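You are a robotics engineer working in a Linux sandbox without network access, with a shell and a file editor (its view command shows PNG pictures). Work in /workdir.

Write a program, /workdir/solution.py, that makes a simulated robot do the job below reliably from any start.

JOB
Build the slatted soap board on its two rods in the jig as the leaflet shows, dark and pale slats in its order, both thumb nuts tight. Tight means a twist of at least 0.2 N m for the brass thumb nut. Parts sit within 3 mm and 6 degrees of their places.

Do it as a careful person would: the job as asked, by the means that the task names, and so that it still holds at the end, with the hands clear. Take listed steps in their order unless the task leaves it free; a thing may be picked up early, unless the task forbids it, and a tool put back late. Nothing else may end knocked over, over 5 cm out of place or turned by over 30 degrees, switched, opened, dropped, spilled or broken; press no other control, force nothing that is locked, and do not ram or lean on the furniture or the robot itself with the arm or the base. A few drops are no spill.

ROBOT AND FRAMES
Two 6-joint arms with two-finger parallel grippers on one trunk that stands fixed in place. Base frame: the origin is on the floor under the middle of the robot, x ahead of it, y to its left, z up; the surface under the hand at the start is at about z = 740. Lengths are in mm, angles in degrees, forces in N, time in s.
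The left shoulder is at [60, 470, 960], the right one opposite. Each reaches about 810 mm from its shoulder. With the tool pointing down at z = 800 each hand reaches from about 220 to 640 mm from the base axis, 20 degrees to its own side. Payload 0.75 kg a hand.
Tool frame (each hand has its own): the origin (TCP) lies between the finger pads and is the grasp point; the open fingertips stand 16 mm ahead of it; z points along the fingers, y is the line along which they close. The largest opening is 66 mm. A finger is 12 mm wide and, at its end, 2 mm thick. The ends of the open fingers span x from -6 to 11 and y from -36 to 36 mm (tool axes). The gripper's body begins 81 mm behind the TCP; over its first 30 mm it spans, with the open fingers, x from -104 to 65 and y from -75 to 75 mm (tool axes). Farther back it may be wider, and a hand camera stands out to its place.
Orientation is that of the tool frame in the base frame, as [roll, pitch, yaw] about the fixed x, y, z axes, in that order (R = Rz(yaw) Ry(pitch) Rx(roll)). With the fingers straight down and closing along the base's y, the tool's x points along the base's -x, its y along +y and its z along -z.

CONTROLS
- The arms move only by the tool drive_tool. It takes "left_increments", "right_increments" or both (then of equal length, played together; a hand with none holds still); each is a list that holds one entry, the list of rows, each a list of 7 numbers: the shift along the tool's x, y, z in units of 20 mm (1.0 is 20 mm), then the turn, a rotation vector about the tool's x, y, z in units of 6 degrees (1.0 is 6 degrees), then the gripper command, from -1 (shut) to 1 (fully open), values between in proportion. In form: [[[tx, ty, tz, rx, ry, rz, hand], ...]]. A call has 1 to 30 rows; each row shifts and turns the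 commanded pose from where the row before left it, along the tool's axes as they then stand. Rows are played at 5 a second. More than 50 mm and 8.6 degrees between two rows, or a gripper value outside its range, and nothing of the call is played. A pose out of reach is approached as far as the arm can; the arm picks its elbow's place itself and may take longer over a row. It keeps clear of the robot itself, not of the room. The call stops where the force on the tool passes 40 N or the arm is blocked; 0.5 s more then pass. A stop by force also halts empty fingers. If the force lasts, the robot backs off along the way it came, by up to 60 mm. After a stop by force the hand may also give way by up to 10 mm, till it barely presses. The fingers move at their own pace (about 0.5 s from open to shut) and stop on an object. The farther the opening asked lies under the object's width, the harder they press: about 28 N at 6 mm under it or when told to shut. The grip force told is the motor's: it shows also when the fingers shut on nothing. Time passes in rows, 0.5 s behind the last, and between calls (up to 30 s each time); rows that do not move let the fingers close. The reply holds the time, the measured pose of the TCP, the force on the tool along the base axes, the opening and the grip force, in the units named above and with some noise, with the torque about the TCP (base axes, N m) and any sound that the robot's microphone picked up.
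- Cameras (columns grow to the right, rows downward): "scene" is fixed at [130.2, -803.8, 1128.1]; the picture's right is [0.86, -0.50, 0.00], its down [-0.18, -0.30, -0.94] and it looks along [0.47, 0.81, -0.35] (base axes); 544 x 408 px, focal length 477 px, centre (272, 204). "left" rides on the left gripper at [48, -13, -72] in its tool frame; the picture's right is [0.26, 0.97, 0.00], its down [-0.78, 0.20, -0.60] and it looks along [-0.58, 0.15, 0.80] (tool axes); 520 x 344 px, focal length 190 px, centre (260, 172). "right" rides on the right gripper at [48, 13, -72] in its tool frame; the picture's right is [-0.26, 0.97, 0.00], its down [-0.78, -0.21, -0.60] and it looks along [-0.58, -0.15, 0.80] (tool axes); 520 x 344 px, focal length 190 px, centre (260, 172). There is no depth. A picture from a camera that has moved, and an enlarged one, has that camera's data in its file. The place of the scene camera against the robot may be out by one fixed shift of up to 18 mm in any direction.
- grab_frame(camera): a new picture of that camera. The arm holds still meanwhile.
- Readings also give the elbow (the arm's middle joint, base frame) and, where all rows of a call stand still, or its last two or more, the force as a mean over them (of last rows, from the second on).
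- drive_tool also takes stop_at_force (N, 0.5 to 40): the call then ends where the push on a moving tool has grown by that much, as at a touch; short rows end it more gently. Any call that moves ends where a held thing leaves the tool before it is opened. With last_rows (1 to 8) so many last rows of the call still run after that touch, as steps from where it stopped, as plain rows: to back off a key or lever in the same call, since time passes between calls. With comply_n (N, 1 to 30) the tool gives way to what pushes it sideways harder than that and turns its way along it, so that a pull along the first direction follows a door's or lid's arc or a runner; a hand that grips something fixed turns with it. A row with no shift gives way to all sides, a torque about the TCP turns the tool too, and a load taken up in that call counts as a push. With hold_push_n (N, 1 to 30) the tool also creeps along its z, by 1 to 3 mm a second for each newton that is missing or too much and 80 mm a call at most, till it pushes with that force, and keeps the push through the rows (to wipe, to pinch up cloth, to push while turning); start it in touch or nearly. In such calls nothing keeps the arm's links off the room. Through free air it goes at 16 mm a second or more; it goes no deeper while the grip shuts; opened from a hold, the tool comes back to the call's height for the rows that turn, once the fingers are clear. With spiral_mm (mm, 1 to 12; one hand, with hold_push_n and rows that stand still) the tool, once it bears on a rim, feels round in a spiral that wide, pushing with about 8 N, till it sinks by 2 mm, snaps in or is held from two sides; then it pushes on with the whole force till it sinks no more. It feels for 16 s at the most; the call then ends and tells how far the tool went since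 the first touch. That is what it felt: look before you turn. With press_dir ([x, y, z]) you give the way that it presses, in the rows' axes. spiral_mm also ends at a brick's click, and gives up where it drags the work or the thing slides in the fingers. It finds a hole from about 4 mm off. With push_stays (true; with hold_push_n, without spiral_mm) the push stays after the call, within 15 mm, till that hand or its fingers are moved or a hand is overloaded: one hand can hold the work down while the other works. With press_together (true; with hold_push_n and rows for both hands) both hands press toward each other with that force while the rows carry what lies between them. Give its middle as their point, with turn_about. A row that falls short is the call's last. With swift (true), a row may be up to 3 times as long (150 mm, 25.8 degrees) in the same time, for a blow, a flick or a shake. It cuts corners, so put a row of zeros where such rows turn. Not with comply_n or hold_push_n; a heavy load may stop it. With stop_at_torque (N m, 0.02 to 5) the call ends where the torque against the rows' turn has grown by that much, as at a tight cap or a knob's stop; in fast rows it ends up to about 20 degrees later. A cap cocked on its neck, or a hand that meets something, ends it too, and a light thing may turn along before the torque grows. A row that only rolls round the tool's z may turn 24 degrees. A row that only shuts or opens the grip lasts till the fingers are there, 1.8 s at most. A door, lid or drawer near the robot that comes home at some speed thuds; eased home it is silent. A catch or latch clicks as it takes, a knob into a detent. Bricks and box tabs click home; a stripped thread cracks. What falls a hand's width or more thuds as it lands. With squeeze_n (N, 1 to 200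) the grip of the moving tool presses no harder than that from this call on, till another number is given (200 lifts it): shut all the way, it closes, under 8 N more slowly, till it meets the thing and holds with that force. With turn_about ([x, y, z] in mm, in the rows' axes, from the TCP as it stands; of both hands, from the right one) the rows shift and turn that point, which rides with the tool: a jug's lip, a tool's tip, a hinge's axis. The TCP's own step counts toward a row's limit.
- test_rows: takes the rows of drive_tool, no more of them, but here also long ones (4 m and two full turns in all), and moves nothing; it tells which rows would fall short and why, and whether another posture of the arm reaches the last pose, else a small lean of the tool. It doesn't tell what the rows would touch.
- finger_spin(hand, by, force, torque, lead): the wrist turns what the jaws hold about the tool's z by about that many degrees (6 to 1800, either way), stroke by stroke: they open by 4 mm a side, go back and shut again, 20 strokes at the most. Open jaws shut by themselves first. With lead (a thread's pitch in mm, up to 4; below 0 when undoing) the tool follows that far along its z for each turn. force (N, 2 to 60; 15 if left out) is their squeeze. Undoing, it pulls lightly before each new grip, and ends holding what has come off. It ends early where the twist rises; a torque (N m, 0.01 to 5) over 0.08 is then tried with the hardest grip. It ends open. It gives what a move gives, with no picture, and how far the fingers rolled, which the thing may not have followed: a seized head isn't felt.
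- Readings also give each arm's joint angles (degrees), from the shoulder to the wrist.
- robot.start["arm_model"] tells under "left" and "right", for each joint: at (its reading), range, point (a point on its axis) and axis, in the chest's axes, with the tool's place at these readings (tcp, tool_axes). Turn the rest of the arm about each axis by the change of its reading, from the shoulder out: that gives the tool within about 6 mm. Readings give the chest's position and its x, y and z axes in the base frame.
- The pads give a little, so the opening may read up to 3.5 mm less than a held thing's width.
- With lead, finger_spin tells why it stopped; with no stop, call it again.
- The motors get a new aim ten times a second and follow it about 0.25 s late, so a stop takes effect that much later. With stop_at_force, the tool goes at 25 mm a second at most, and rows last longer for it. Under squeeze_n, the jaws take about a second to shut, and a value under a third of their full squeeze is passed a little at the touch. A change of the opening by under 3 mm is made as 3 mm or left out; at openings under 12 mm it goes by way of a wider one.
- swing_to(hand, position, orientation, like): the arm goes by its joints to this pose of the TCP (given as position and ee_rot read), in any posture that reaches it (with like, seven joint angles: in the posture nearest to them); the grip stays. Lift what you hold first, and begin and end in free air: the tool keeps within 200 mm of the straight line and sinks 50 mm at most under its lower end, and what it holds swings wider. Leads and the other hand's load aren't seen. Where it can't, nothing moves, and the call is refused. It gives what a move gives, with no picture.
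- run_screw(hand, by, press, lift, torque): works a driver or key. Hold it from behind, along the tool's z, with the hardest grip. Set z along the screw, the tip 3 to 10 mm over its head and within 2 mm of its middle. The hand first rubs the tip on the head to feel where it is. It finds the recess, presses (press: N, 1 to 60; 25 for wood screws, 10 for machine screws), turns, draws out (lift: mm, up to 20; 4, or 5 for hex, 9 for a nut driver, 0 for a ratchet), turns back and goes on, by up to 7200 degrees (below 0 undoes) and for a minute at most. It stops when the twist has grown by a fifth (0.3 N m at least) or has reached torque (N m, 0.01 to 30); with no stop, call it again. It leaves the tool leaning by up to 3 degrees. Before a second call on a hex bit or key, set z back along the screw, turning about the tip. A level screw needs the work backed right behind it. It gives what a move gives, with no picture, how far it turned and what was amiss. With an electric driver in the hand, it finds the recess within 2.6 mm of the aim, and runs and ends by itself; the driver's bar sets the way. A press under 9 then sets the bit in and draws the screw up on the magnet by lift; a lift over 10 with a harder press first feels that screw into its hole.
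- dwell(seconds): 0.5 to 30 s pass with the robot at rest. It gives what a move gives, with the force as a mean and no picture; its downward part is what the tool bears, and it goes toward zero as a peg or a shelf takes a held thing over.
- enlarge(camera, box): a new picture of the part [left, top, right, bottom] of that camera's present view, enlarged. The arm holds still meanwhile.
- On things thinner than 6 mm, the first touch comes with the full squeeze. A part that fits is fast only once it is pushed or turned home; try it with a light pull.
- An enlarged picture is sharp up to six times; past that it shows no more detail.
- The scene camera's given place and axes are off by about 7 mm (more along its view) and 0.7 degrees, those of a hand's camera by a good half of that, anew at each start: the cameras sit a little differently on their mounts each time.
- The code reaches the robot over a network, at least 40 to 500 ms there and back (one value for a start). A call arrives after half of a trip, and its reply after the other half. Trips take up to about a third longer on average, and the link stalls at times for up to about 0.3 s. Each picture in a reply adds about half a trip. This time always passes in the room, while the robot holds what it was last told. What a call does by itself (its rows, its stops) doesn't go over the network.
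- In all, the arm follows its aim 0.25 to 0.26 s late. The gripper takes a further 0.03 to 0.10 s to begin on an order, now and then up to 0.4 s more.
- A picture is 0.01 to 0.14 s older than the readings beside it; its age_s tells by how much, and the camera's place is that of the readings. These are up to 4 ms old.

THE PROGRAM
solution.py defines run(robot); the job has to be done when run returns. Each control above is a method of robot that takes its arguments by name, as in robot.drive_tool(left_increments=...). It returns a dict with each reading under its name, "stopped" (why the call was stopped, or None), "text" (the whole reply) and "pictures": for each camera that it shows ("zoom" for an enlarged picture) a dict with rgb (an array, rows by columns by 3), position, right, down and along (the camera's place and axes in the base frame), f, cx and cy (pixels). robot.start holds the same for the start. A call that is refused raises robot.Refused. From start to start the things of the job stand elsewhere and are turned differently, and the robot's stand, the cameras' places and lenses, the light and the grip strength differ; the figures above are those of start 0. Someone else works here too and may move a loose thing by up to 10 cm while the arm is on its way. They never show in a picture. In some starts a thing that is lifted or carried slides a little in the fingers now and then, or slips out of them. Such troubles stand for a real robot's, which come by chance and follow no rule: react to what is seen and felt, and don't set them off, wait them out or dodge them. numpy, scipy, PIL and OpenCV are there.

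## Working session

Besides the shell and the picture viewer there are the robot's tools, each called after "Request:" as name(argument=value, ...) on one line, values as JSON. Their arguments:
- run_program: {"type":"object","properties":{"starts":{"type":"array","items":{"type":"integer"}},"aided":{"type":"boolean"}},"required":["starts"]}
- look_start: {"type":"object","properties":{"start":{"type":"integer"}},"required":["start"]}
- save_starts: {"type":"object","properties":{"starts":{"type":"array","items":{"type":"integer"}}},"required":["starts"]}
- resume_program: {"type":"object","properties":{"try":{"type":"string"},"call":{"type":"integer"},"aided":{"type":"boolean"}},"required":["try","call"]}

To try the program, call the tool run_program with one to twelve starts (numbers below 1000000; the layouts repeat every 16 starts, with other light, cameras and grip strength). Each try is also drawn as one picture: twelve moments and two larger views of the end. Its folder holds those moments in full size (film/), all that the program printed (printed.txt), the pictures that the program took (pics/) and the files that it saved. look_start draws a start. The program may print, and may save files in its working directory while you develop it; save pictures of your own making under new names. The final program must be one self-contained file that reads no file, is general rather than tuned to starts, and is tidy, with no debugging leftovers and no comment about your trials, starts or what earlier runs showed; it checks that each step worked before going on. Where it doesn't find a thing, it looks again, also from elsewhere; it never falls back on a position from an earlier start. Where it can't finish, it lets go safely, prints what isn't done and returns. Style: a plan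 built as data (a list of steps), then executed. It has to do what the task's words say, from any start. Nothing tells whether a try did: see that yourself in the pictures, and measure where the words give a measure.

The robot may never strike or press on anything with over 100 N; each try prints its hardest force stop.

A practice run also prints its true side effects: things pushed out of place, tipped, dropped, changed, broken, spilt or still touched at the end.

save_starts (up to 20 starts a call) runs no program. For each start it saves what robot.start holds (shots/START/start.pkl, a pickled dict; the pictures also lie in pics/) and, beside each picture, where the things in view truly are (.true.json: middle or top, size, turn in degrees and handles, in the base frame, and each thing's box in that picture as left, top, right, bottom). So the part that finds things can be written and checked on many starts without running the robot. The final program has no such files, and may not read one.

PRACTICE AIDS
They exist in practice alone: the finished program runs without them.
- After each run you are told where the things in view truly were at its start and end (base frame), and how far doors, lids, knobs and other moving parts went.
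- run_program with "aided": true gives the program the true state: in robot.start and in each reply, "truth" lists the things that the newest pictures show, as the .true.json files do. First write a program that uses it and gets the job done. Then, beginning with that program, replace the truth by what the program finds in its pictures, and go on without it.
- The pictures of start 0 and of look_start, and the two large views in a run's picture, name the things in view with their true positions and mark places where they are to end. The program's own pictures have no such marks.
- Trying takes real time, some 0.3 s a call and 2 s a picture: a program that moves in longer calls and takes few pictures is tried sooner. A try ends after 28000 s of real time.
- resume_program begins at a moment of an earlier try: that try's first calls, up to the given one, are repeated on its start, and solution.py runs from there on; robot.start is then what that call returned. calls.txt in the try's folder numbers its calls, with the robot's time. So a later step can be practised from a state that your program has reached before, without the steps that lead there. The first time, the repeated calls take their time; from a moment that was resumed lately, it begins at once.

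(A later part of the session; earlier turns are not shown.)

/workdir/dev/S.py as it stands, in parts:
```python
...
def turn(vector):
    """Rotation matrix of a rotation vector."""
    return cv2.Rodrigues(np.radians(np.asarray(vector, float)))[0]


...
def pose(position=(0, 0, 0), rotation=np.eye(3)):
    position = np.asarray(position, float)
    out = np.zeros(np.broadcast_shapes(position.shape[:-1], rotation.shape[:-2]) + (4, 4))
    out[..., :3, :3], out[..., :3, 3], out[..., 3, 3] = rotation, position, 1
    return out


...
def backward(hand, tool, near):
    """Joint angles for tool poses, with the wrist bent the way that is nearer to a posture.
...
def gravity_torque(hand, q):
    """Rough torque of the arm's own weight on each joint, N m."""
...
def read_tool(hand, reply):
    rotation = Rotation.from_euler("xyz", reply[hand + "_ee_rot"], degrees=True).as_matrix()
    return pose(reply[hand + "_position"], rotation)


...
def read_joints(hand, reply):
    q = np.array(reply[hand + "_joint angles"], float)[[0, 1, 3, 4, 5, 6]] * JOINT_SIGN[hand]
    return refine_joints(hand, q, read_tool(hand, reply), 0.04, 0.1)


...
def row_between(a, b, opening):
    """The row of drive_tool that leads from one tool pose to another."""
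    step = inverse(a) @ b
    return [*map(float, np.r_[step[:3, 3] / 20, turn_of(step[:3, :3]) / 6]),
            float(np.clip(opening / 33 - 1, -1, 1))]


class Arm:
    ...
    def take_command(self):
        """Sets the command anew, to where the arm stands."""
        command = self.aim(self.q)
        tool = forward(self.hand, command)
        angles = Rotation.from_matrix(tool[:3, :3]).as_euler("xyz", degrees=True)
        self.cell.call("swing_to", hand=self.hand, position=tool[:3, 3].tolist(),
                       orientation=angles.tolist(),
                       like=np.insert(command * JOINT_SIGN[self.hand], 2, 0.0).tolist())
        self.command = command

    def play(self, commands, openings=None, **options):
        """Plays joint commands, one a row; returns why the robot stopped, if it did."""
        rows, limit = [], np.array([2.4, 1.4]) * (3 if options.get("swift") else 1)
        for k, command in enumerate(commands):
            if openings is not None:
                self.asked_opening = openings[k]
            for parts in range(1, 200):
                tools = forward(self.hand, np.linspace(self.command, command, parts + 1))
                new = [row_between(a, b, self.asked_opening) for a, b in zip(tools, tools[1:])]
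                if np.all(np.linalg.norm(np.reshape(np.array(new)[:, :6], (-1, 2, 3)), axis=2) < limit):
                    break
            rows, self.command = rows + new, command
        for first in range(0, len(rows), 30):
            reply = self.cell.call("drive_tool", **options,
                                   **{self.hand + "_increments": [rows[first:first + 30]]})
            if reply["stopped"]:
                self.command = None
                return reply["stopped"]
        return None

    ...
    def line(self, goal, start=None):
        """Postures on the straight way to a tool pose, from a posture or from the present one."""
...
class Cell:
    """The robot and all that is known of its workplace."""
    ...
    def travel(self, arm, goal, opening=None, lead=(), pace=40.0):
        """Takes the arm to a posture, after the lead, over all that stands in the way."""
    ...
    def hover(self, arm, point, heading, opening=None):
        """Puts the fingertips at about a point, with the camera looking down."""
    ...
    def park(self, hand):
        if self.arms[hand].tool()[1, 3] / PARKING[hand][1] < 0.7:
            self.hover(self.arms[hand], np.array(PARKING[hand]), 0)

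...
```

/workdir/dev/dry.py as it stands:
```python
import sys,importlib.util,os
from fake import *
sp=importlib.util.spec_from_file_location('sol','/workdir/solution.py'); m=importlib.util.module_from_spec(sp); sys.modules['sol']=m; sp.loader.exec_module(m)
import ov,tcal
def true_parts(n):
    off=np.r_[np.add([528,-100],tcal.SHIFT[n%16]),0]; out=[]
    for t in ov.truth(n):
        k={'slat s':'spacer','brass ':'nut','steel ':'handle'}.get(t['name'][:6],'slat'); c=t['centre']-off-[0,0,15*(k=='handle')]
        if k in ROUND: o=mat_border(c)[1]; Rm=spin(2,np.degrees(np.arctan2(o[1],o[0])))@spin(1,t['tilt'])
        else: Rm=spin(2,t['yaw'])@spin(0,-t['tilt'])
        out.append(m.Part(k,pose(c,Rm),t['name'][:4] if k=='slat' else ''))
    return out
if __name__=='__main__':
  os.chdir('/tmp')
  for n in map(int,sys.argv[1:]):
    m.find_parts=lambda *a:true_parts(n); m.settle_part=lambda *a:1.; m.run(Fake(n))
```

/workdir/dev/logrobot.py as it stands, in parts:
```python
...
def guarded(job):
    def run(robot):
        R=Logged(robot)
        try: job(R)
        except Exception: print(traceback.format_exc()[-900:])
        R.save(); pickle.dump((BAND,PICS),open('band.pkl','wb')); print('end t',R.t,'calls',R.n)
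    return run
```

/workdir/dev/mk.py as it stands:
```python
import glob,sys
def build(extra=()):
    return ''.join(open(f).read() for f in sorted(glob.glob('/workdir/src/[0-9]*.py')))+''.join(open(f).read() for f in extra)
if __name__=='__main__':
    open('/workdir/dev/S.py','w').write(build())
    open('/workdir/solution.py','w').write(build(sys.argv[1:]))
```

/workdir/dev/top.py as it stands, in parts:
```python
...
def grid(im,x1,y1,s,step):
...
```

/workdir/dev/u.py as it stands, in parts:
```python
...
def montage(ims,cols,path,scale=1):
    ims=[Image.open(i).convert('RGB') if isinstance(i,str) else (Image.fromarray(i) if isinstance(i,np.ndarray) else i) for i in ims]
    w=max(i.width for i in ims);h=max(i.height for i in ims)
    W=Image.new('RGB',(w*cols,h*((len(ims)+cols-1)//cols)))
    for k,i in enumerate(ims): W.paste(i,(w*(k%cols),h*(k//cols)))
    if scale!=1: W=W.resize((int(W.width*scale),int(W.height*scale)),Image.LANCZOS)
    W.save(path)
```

View /tmp/a.png

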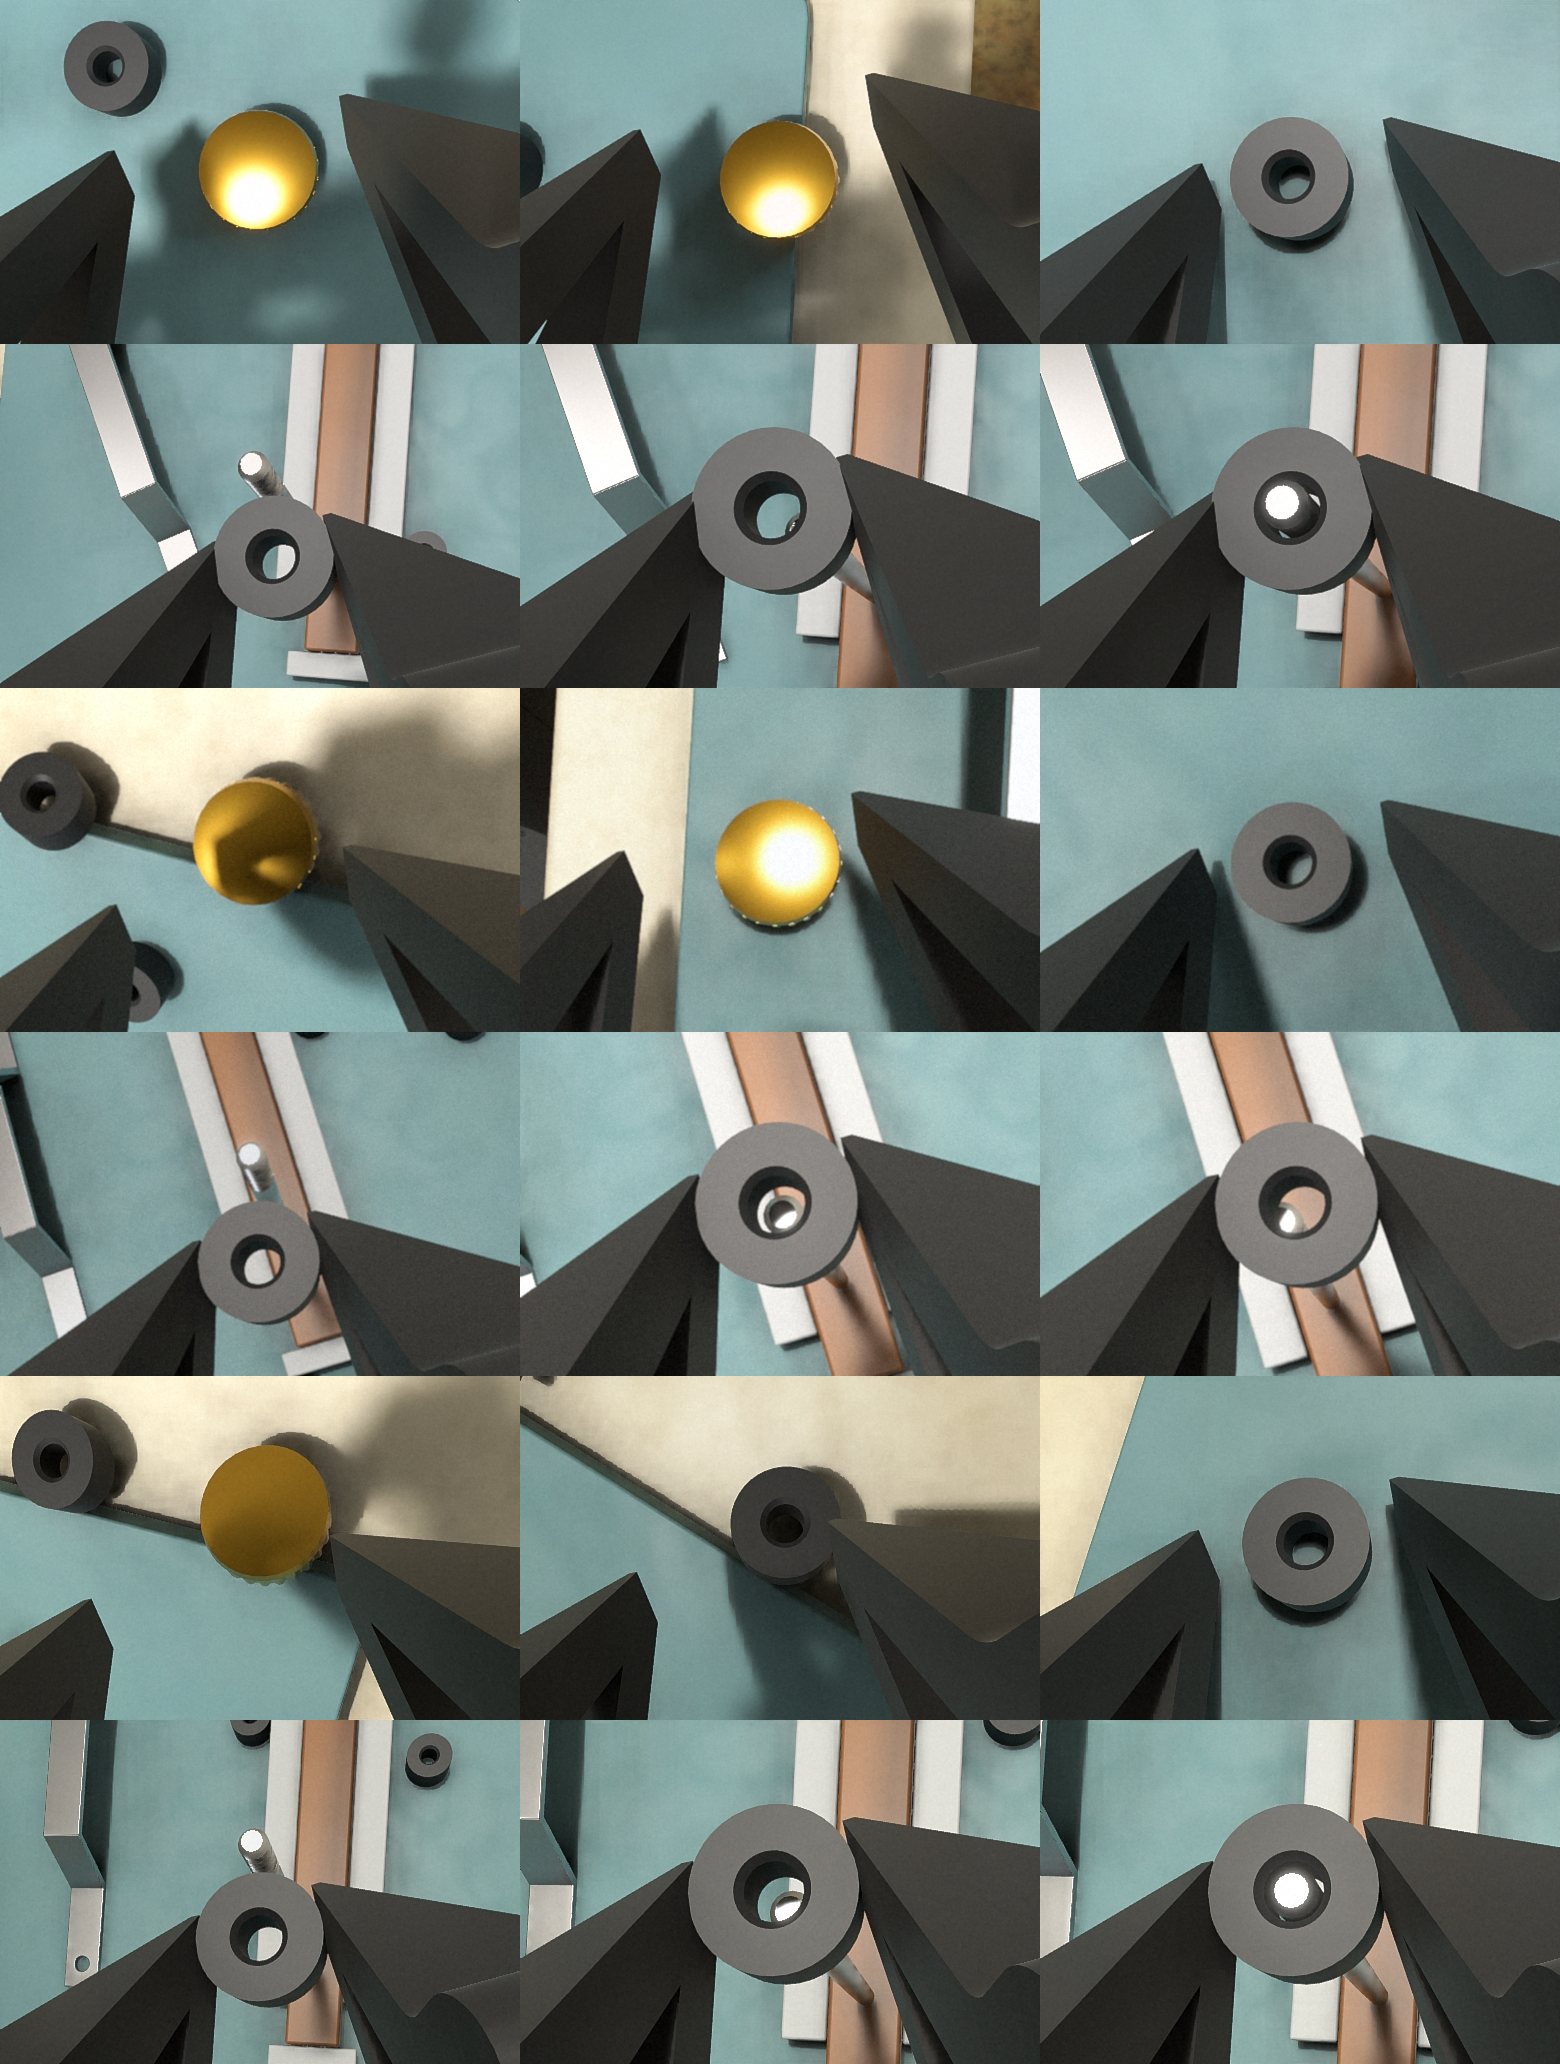

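```bash
cd /workdir/dev; cat > band.py <<'EOF'
from S import *
import pickle,glob,sys
np.set_printoptions(precision=2,suppress=True,linewidth=170)
import matplotlib; matplotlib.use('Agg'); import matplotlib.pyplot as plt
fig,ax=plt.subplots(2,3,figsize=(17,10)); ax=ax.ravel()
for i,f in enumerate(sorted(glob.glob(f'../runs/{sys.argv[1]}_start*/band.pkl'))):
    B,_=pickle.load(open(f,'rb')); last={}
    for h,goal,way,q,aim,load in B:
        tq=gravity_torque(h,q); d=abs(q-last.get(h,q+9)); last[h]=q
        for j in range(6):
            if way[j]: ax[j].scatter(tq[j] if j in(1,2,3,4) else i+np.random.rand()*.5,q[j]-aim[j],c=f'C{i}',marker=('^' if way[j]>0 else 'v'),s=40 if d[j]>1 else 8,edgecolors='k' if load=='slat' else None)
for j in range(6): ax[j].set_title(f'J{j+1}'); ax[j].grid()
plt.tight_layout(); plt.savefig('/tmp/a.png',dpi=90)
EOF
python3 band.py 007
```

```text
Traceback (most recent call last):
  File "/workdir/dev/band.py", line 4, in <module>
    import matplotlib; matplotlib.use('Agg'); import matplotlib.pyplot as plt
    ^^^^^^^^^^^^^^^^^
ModuleNotFoundError: No module named 'matplotlib'
```

View /tmp/a.png

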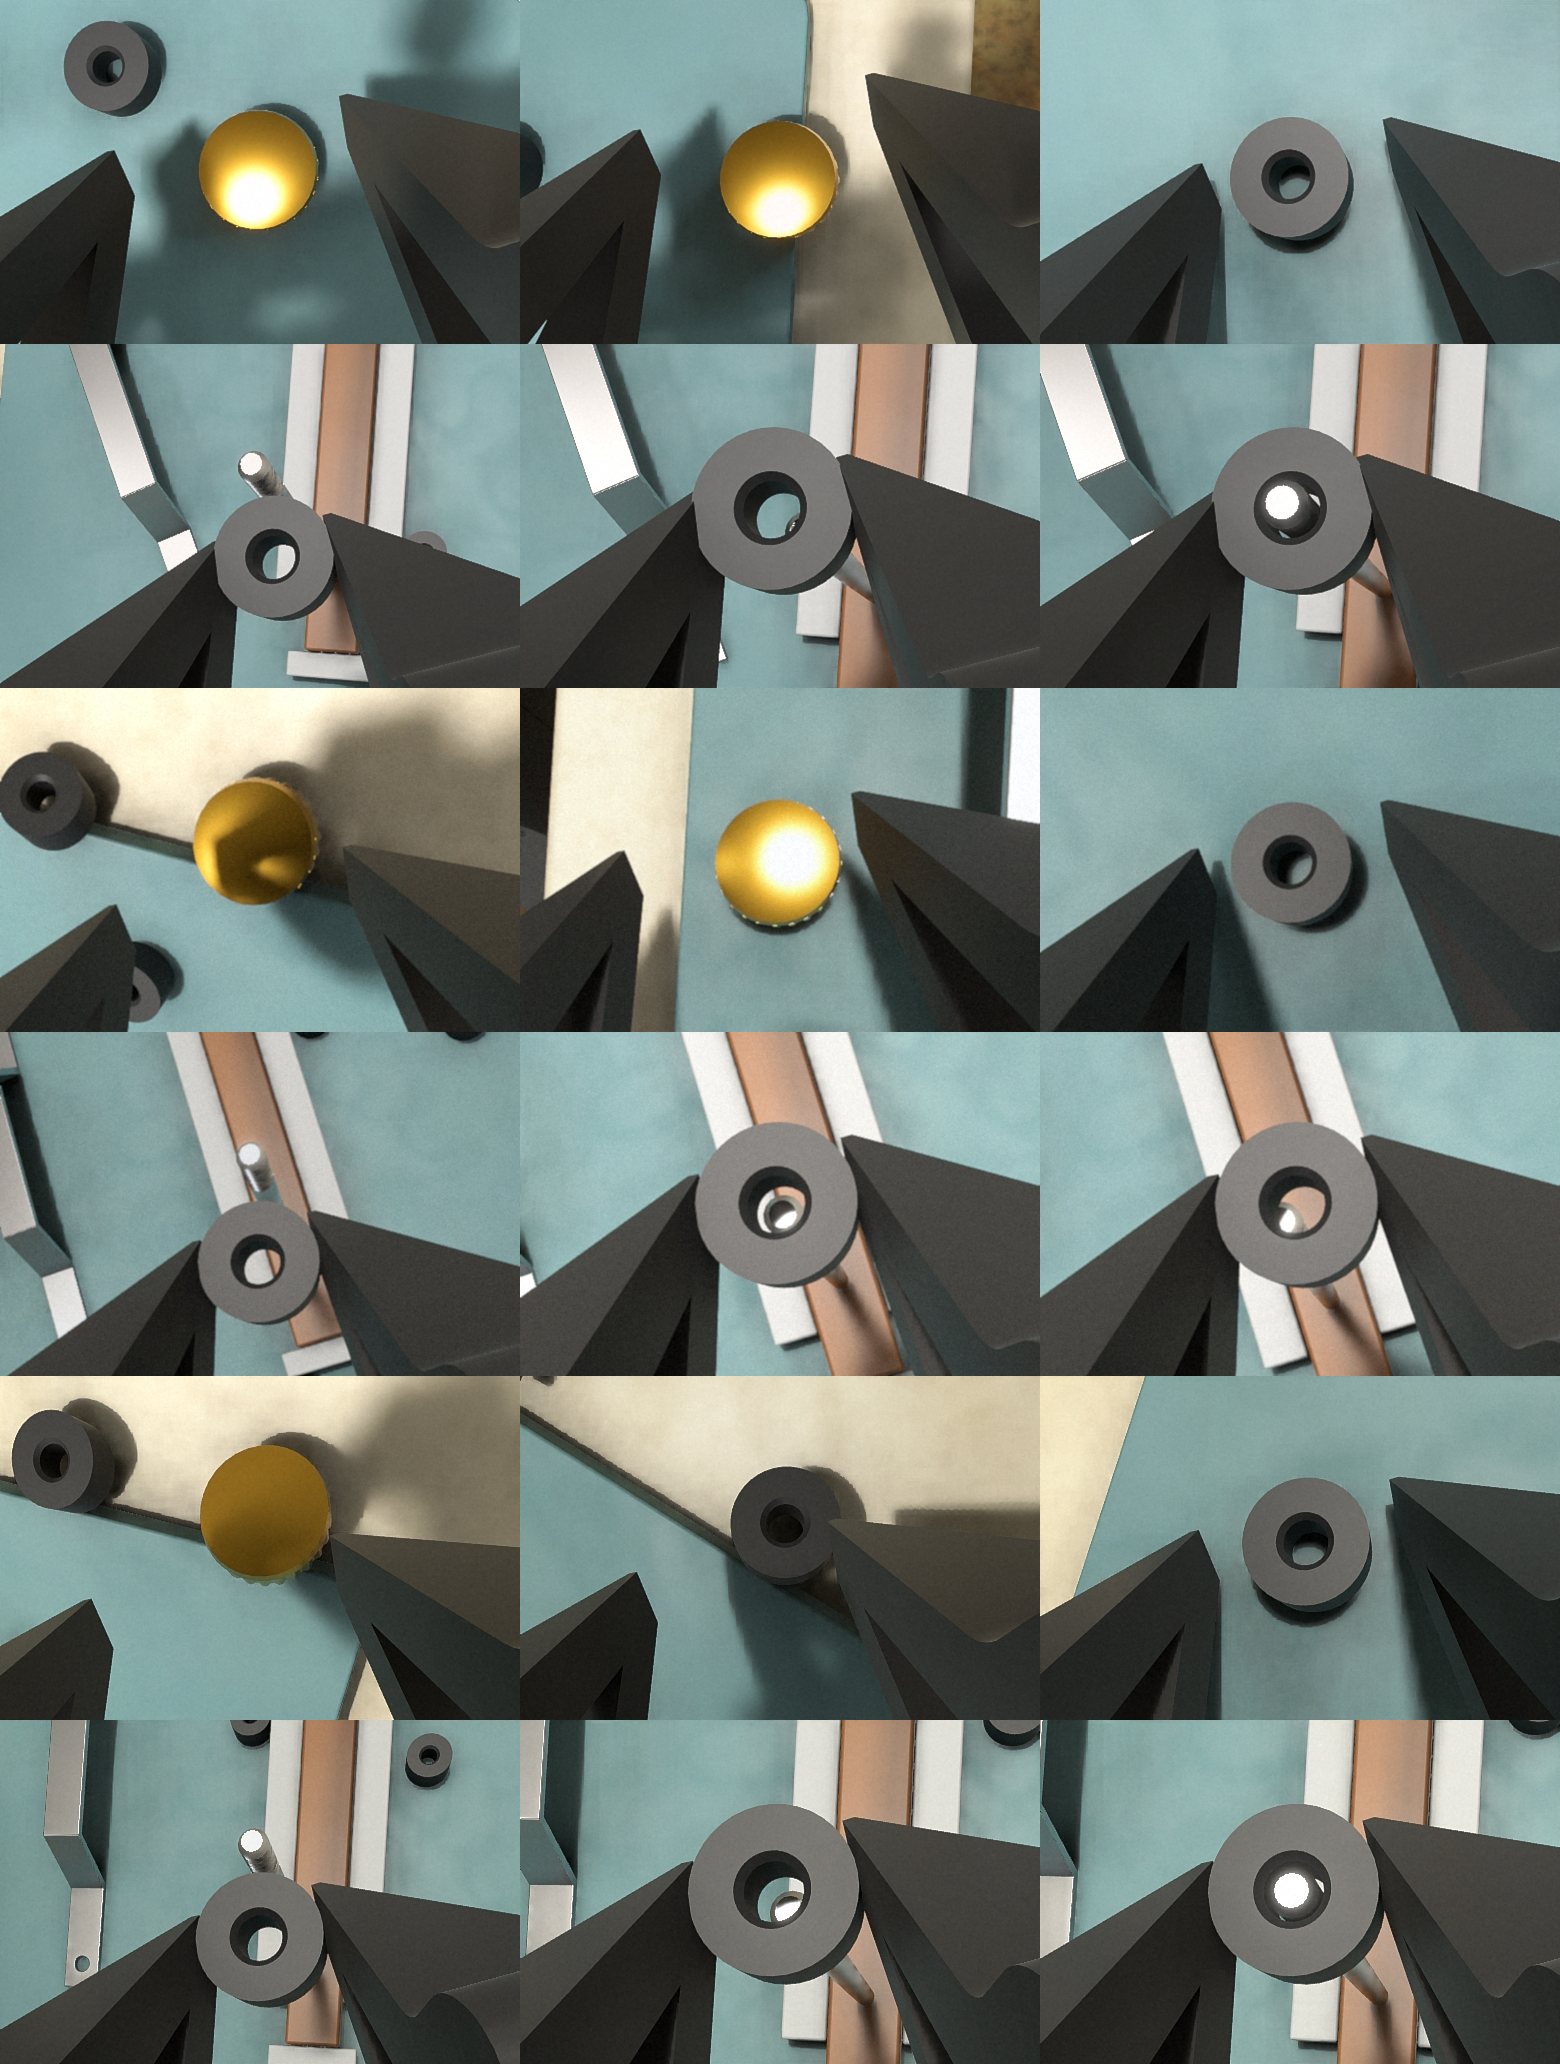

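```bash
cd /workdir/dev; cat > band.py <<'EOF'
from S import *
import pickle,glob,sys,u
np.set_printoptions(precision=2,suppress=True,linewidth=170)
COL=[(255,0,0),(0,160,0),(0,0,255),(255,128,0),(160,0,160),(0,160,160),(120,120,0),(0,0,0)]*3
D=[[] for j in range(6)]
for i,f in enumerate(sorted(glob.glob(f'../runs/{sys.argv[1]}_start*/band.pkl'))):
    B,_=pickle.load(open(f,'rb')); last={}
    for h,goal,way,q,aim,load in B:
        tq=gravity_torque(h,q); d=abs(q-last.get(h,q+9)); last[h]=q
        for j in range(6):
            if way[j]: D[j].append((tq[j] if j in(1,2,3,4) else i+np.random.rand()*.5,q[j]-aim[j],i,way[j],d[j],load=='slat'))
ims=[]
for j,d in enumerate(D):
    d=np.array(d); im=np.full((380,500,3),255,np.uint8); lo,hi=d[:,:2].min(0),d[:,:2].max(0); P=lambda x,y:(int(40+450*(x-lo[0])/(hi[0]-lo[0])),int(360-340*(y-lo[1])/(hi[1]-lo[1])))
    for y in np.arange(np.ceil(lo[1]*5)/5,hi[1],.2): cv2.line(im,P(lo[0],y),P(hi[0],y),(220,220,220)); cv2.putText(im,'%.1f'%y,(2,P(0,y)[1]+4),0,.4,(0,0,0))
    cv2.putText(im,'J%d  x %.1f..%.1f'%(j+1,lo[0],hi[0]),(150,375),0,.5,(0,0,0))
    for x,y,i,w,m,sl in d: cv2.drawMarker(im,P(x,y),COL[int(i)],cv2.MARKER_TRIANGLE_UP if w>0 else cv2.MARKER_TILTED_CROSS,9 if m>1 else 4,2 if sl else 1)
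    ims.append(im)
u.montage(ims,3,'/tmp/b.png')
EOF
python3 band.py 007
```

```text
(no output)
```

View /tmp/b.png

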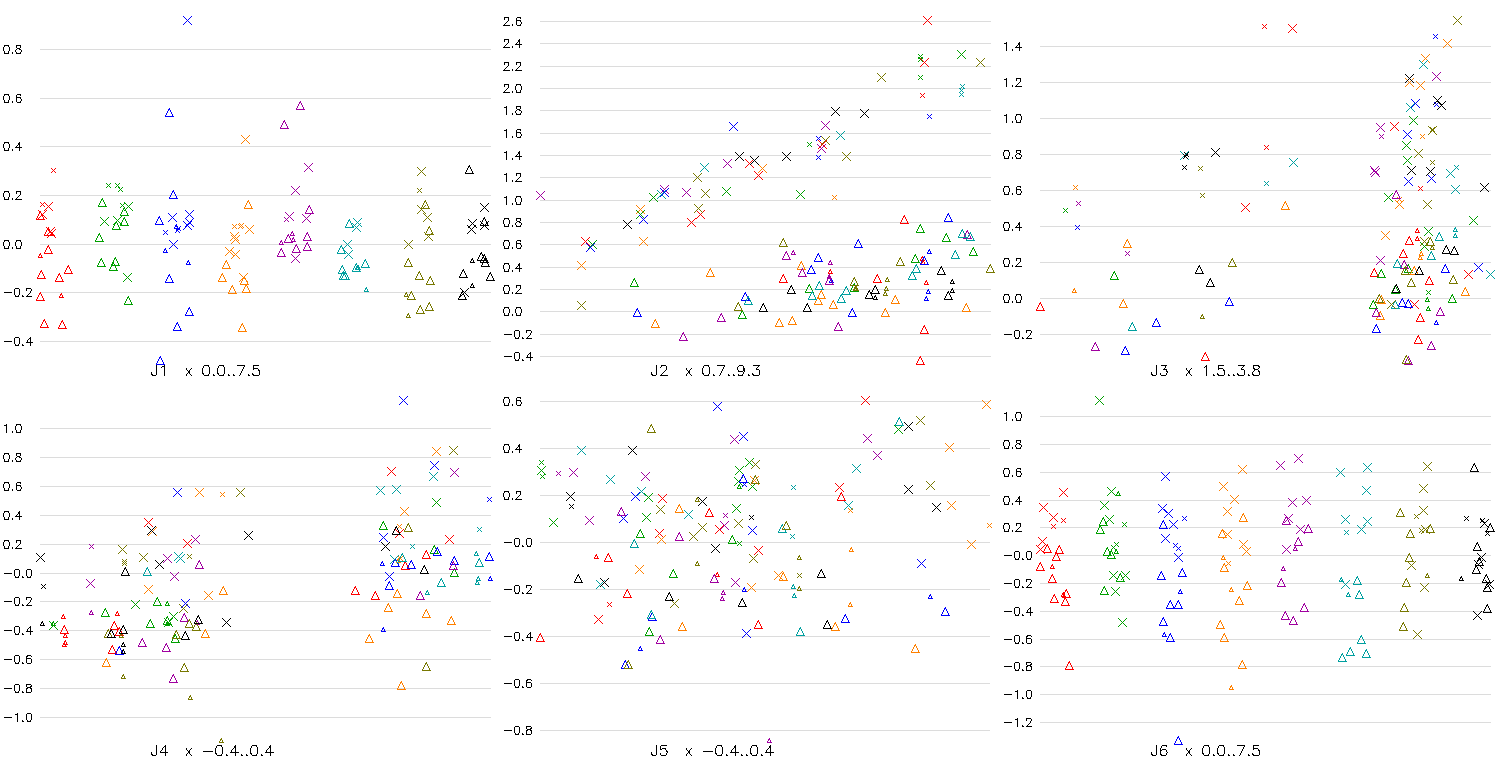

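```bash
cd /workdir/dev; cat > cmdlog.py <<'EOF'
from S import *
import pickle,sys
np.set_printoptions(precision=2,suppress=True,linewidth=190,formatter={'float':lambda x:'%6.2f'%x})
def replay(path,h='right'):
    L=pickle.load(open(path,'rb')); L=L[0] if isinstance(L,tuple) else L; T=None; out=[]
    for i,e in enumerate(L):
        n,k,r=e[:3]
        if h+'_position' not in r: continue
        q=read_joints(h,r); cs=[]
        if n=='swing_to' and k['hand']==h: T=pose(k['position'],Rotation.from_euler('xyz',k['orientation'],degrees=True).as_matrix()); cs=[backward(h,T,q)]
        elif n=='drive_tool' and h+'_increments' in k and T is not None:
            for row in k[h+'_increments'][0]: T=T@pose(np.array(row[:3])*20,turn(np.array(row[3:6])*6)); cs.append(backward(h,T,q))
        if cs: out.append((i+1,r['time_s'],q,np.array(cs)))
    return out
if __name__=='__main__':
    o=replay(sys.argv[1]); a,b=int(sys.argv[2]),int(sys.argv[3])
    for (_,t0,q0,c0),(i,t,q,c) in list(zip(o,o[1:]))[a:b]:
        k=-2 if len(c)>1 and sys.argv[4]=='r' else -1
        print('%3d %2d %4.1f'%(i,len(c),t-t0),'dq',q-q0,'q-c',q-c[k])
EOF
python3 cmdlog.py ../runs/006_start0/log.pkl 0 45 n | cut -c1-125; echo; python3 cmdlog.py ../runs/007_start0/log.pkl 7 30 r| cut -c1-125
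```

```text
  4  2  2.6 dq [  3.09   0.21   0.08   0.02  -0.17   0.32] q-c [  0.08   0.47   0.12  -0.14   0.26   0.09]
  6  2  1.5 dq [ -3.17  -0.01   0.23   0.15  -0.42  -0.31] q-c [ -0.09   0.46   0.35   0.01  -0.15  -0.21]
  8  2  1.3 dq [ -3.05  -0.02   0.03  -0.19   0.51   0.09] q-c [ -0.14   0.44   0.38  -0.18   0.36  -0.12]
 10  2  1.4 dq [  3.30   0.06  -0.08  -0.10  -0.31   0.32] q-c [  0.16   0.50   0.31  -0.28   0.05   0.20]
 12  2  1.4 dq [ -0.02   2.53   0.14   0.11  -0.17  -0.32] q-c [  0.14   0.02   0.45  -0.17  -0.12  -0.12]
 14  2  1.4 dq [ -0.13  -1.30   0.04   0.11   0.23  -0.14] q-c [  0.01   1.72   0.48  -0.06   0.11  -0.26]
 16  2  1.4 dq [ -0.05  -3.05  -0.13  -0.14   0.25   0.31] q-c [ -0.04   1.67   0.34  -0.20   0.36   0.05]
 18  2  1.4 dq [ -0.19   1.59   0.10   0.22  -0.01  -0.35] q-c [ -0.23   0.26   0.45   0.02   0.35  -0.30]
 20  2  1.4 dq [ -0.05   0.02   2.80   0.16  -0.07  -0.18] q-c [ -0.28   0.27   0.26   0.18   0.27  -0.48]
 22  2  1.3 dq [  0.03   0.03  -2.71  -0.50   0.08   0.29] q-c [ -0.24   0.31   0.55  -0.32   0.35  -0.19]
 24  2  1.4 dq [ -0.02  -0.02  -2.90   0.28   0.16  -0.08] q-c [ -0.27   0.29   0.65  -0.05   0.51  -0.27]
 26  2  1.4 dq [  0.10   0.07   2.45  -0.03  -0.06   0.08] q-c [ -0.16   0.36   0.10  -0.08   0.45  -0.20]
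 28  2  1.4 dq [  0.00  -0.03   0.40   5.65  -0.31  -0.06] q-c [ -0.16   0.33   0.51  -0.44   0.14  -0.25]
 30  2  1.3 dq [  0.05   0.02   0.07  -5.77  -0.41   0.24] q-c [ -0.11   0.35   0.58  -0.20  -0.27  -0.02]
 32  2  1.4 dq [  0.01   0.06  -0.06  -5.27   0.20  -0.32] q-c [ -0.10   0.41   0.51   0.53  -0.07  -0.34]
 34  2  1.4 dq [  0.01  -0.00   0.06   5.42  -0.06   0.05] q-c [ -0.09   0.41   0.57  -0.05  -0.13  -0.29]
 36  2  1.4 dq [ -0.03  -0.00   0.05   0.08   6.17  -0.08] q-c [ -0.12   0.40   0.62   0.03   0.04  -0.37]
 38  2  1.3 dq [  0.01   0.01  -0.07  -0.09  -5.66   0.08] q-c [ -0.10   0.42   0.55  -0.07   0.38  -0.28]
 40  2  1.5 dq [  0.01  -0.00   0.07   0.05  -6.20  -0.01] q-c [ -0.09   0.42   0.63  -0.02   0.18  -0.29]
 42  2  1.3 dq [  0.03   0.02  -0.04  -0.31   5.87   0.37] q-c [ -0.06   0.44   0.58  -0.32   0.05   0.08]
 44  2  1.5 dq [ -0.02   0.05  -0.06   0.40   0.07   5.20] q-c [ -0.08   0.49   0.52   0.08   0.13  -0.72]
 46  2  1.4 dq [ -0.03   0.00  -0.00  -0.11  -0.13  -5.44] q-c [ -0.11   0.50   0.51  -0.03  -0.01  -0.16]
 48  2  1.4 dq [  0.02  -0.00  -0.02   0.08   0.26  -5.78] q-c [ -0.09   0.49   0.50   0.04   0.25   0.06]
 50  2  1.3 dq [  0.01  -0.00   0.01  -0.37  -0.02   6.02] q-c [ -0.09   0.49   0.50  -0.32   0.23   0.08]

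 27 22  6.2 dq [-45.26   9.14 -13.90  48.95   0.54  33.35] q-c [  0.12  -0.43   1.50  -0.36  -0.26  -0.08]
 30  6  3.1 dq [  0.14   4.31  -0.39   1.08  -2.70  -2.91] q-c [ -0.21  -0.16   1.51  -0.41  -0.33   0.28]
 31  4  1.5 dq [ -0.09   0.55  -0.92   0.22   0.74   0.03] q-c [ -0.16   0.26   0.84  -0.28  -0.06  -0.28]
 33  1  2.1 dq [ -0.01   0.01  -0.02  -0.00   0.01  -0.00] q-c [ -0.12   0.71   0.71  -0.10  -0.17  -0.08]
 34  9  2.5 dq [  6.73 -13.03 -10.26   2.70   6.27  31.07] q-c [  0.05   2.61  -0.04  -0.39   0.13   0.05]
 37  5  2.4 dq [  2.23  -1.09   1.19   0.28  -2.07   1.62] q-c [ -0.02   2.24  -0.23  -0.43   0.06   0.05]
 38  4  1.5 dq [  0.03  -0.48   0.79  -0.00   0.02  -0.40] q-c [  0.30   1.94   0.37  -0.48  -0.14   0.25]
 39  4  1.5 dq [ -0.18   0.02  -0.67   0.03   0.03   0.25] q-c [  0.16   0.44   0.61  -0.50  -0.02  -0.08]
 40  4  1.5 dq [  0.11   0.05   0.50   0.23   0.20  -0.20] q-c [ -0.05   0.48   0.33  -0.30   0.18   0.21]
 42  7  2.5 dq [ -0.07   1.31   0.99   0.12  -2.12  -1.62] q-c [  0.18   0.56  -0.33  -0.53   0.40   0.54]
```

```bash
cd /workdir/dev; cat > e2.py <<'EOF'


def job(R):
    c=Cell(R); c.park('left'); arm=c.arms['right']; rng=np.random.default_rng(0)
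    home=np.array([0,-130,960.]); c.hover(arm,home,0); q0=arm.q.copy(); base=arm.aim(q0)
    def centre(tag):
        out=[]
        for s in (1,-1):
            cm=base+s*np.array([.8,1.6,1.2,1.2,1,1.2]); arm.play([cm]*2); out.append(arm.q-cm)
        print(tag,'mid',(out[0]+out[1])/2,'half',(out[1]-out[0])/2)
    centre('first')
    for k in range(2):
        c.hover(arm,np.array([-150,-330,860.]),90); c.hover(arm,np.array([80,-250,860.]),-30); c.travel(arm,q0); centre('trip')
    arm.take_command(); centre('sync')
    arm.play([base]); x=np.zeros(6); W=np.array([.2,.8,.35,.3,.2,.3]); v=np.ones(6)
    for k in range(44):
        v=np.where(abs(x)>W+.45,-np.sign(x),v); x=x+v*rng.uniform(0,.3,6)*[.6,1.5,1,1,1,1]*(k%4!=3)
        arm.play([base+x]); R.notes.append((x.copy(),arm.q-base))
run=guarded(job)
EOF
python3 mk.py logrobot.py e2.py; python3 dry.py 3
```

```text
first mid [ 0.    0.8   0.71 -0.    0.    0.  ] half [0.2  0.69 0.47 0.5  0.3  0.45]
trip mid [ 0.    0.8   0.71 -0.   -0.    0.  ] half [0.2  0.69 0.47 0.5  0.3  0.45]
trip mid [ 0.    0.8   0.71  0.   -0.   -0.  ] half [0.2  0.69 0.47 0.5  0.3  0.45]
sync mid [-0.    0.8   0.71  0.    0.   -0.  ] half [0.2  0.69 0.47 0.5  0.3  0.45]
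end t 101.3 calls 66
```

Request:
run_program(starts=[3])

```text
start 3: the program ran to its end; ended at 95 s after 66 calls; force stops 0; side effects: none; picture: runs/008_start3/film.png
truly, at the start (base frame, mm): slat spacer middle [404.0, -169.0, 753.0], turned -133.0 degrees; slat spacer middle [317.0, -65.0, 753.0], turned -158.0 degrees; pale ash slat middle [448.0, 243.0, 757.0], turned 0.0 degrees; slat spacer middle [589.0, -365.0, 753.0], turned -126.0 degrees; slat spacer middle [517.0, -221.0, 753.0], turned 125.0 degrees; dark teak slat middle [448.0, 135.0, 757.0], turned 0.0 degrees; slat spacer middle [302.0, -189.0, 753.0], turned -164.0 degrees; slat spacer middle [444.0, -358.0, 753.0], turned -171.0 degrees; dark teak slat middle [415.0, 367.0, 757.0], turned -168.0 degrees; slat spacer middle [573.0, -150.0, 753.0], turned -129.0 degrees; slat spacer middle [301.0, -250.0, 753.0], turned -157.0 degrees; pale ash slat middle [448.0, 297.0, 757.0], turned 0.0 degrees; slat spacer middle [614.0, -265.0, 750.0], turned 74.0 degrees; slat spacer middle [458.0, -265.0, 753.0], turned 84.0 degrees; dark teak slat middle [448.0, 189.0, 757.0], turned 0.0 degrees; steel hanging handle middle [358.0, -50.0, 763.0], turned -90.0 degrees
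truly, at the end (base frame, mm): slat spacer middle [404.0, -169.0, 753.0], turned -133.0 degrees; slat spacer middle [317.0, -65.0, 753.0], turned -158.0 degrees; pale ash slat middle [448.0, 243.0, 757.0], turned 0.0 degrees; slat spacer middle [589.0, -365.0, 753.0], turned -126.0 degrees; slat spacer middle [517.0, -221.0, 753.0], turned 125.0 degrees; dark teak slat middle [448.0, 135.0, 757.0], turned 0.0 degrees; slat spacer middle [302.0, -189.0, 753.0], turned -164.0 degrees; slat spacer middle [444.0, -358.0, 753.0], turned -171.0 degrees; dark teak slat middle [415.0, 367.0, 757.0], turned -168.0 degrees; slat spacer middle [573.0, -150.0, 753.0], turned -129.0 degrees; slat spacer middle [301.0, -250.0, 753.0], turned -157.0 degrees; pale ash slat middle [448.0, 297.0, 757.0], turned 0.0 degrees; slat spacer middle [614.0, -265.0, 750.0], turned 74.0 degrees; slat spacer middle [458.0, -265.0, 753.0], turned 84.0 degrees; dark teak slat middle [448.0, 189.0, 757.0], turned 0.0 degrees; steel hanging handle middle [358.0, -50.0, 763.0], turned -90.0 degrees
first mid [0.02 0.69 0.94 0.16 0.13 0.13] half [ 0.01  0.68  0.23  0.28  0.05 -0.31]
trip mid [-0.27  0.89  0.53  0.2  -0.14 -0.29] half [ 0.01  0.63  0.1   0.17  0.05 -0.1 ]
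trip mid [-0.27  0.97  0.69  0.23  0.3  -0.15] half [-0.05  0.56  0.47  0.33  0.31 -0.25]
sync mid [ 0.09  0.95  0.46  0.15 -0.13 -0.04] half [ 0.02  0.73  0.18  0.32 -0.02 -0.04]
end t 94.5 calls 66
```

```bash
cd /workdir/dev; python3 - <<'EOF'
import pickle,numpy as np,cv2,u
L,N=pickle.load(open('../runs/008_start3/log.pkl','rb')); N=np.array(N); ims=[]
for j in range(6):
    im=np.full((300,500,3),255,np.uint8); x,y=N[:,0,j],N[:,1,j]; y=y-y.mean()+x.mean(); s=130/abs(x).max()
    for g in np.arange(-2,2,.1): cv2.line(im,(0,int(150-g*s)),(500,int(150-g*s)),(230,230,230))
    for v,col in((x,(0,0,255)),(y,(255,0,0))):
        P=np.c_[10+11*np.arange(len(v)),150-v*s].astype(np.int32); cv2.polylines(im,[P],False,col)
        for p in P: cv2.circle(im,tuple(map(int,p)),2,col,-1)
    ims.append(im)
u.montage(ims,3,'/tmp/b.png')
EOF
```

```text
(no output)
```

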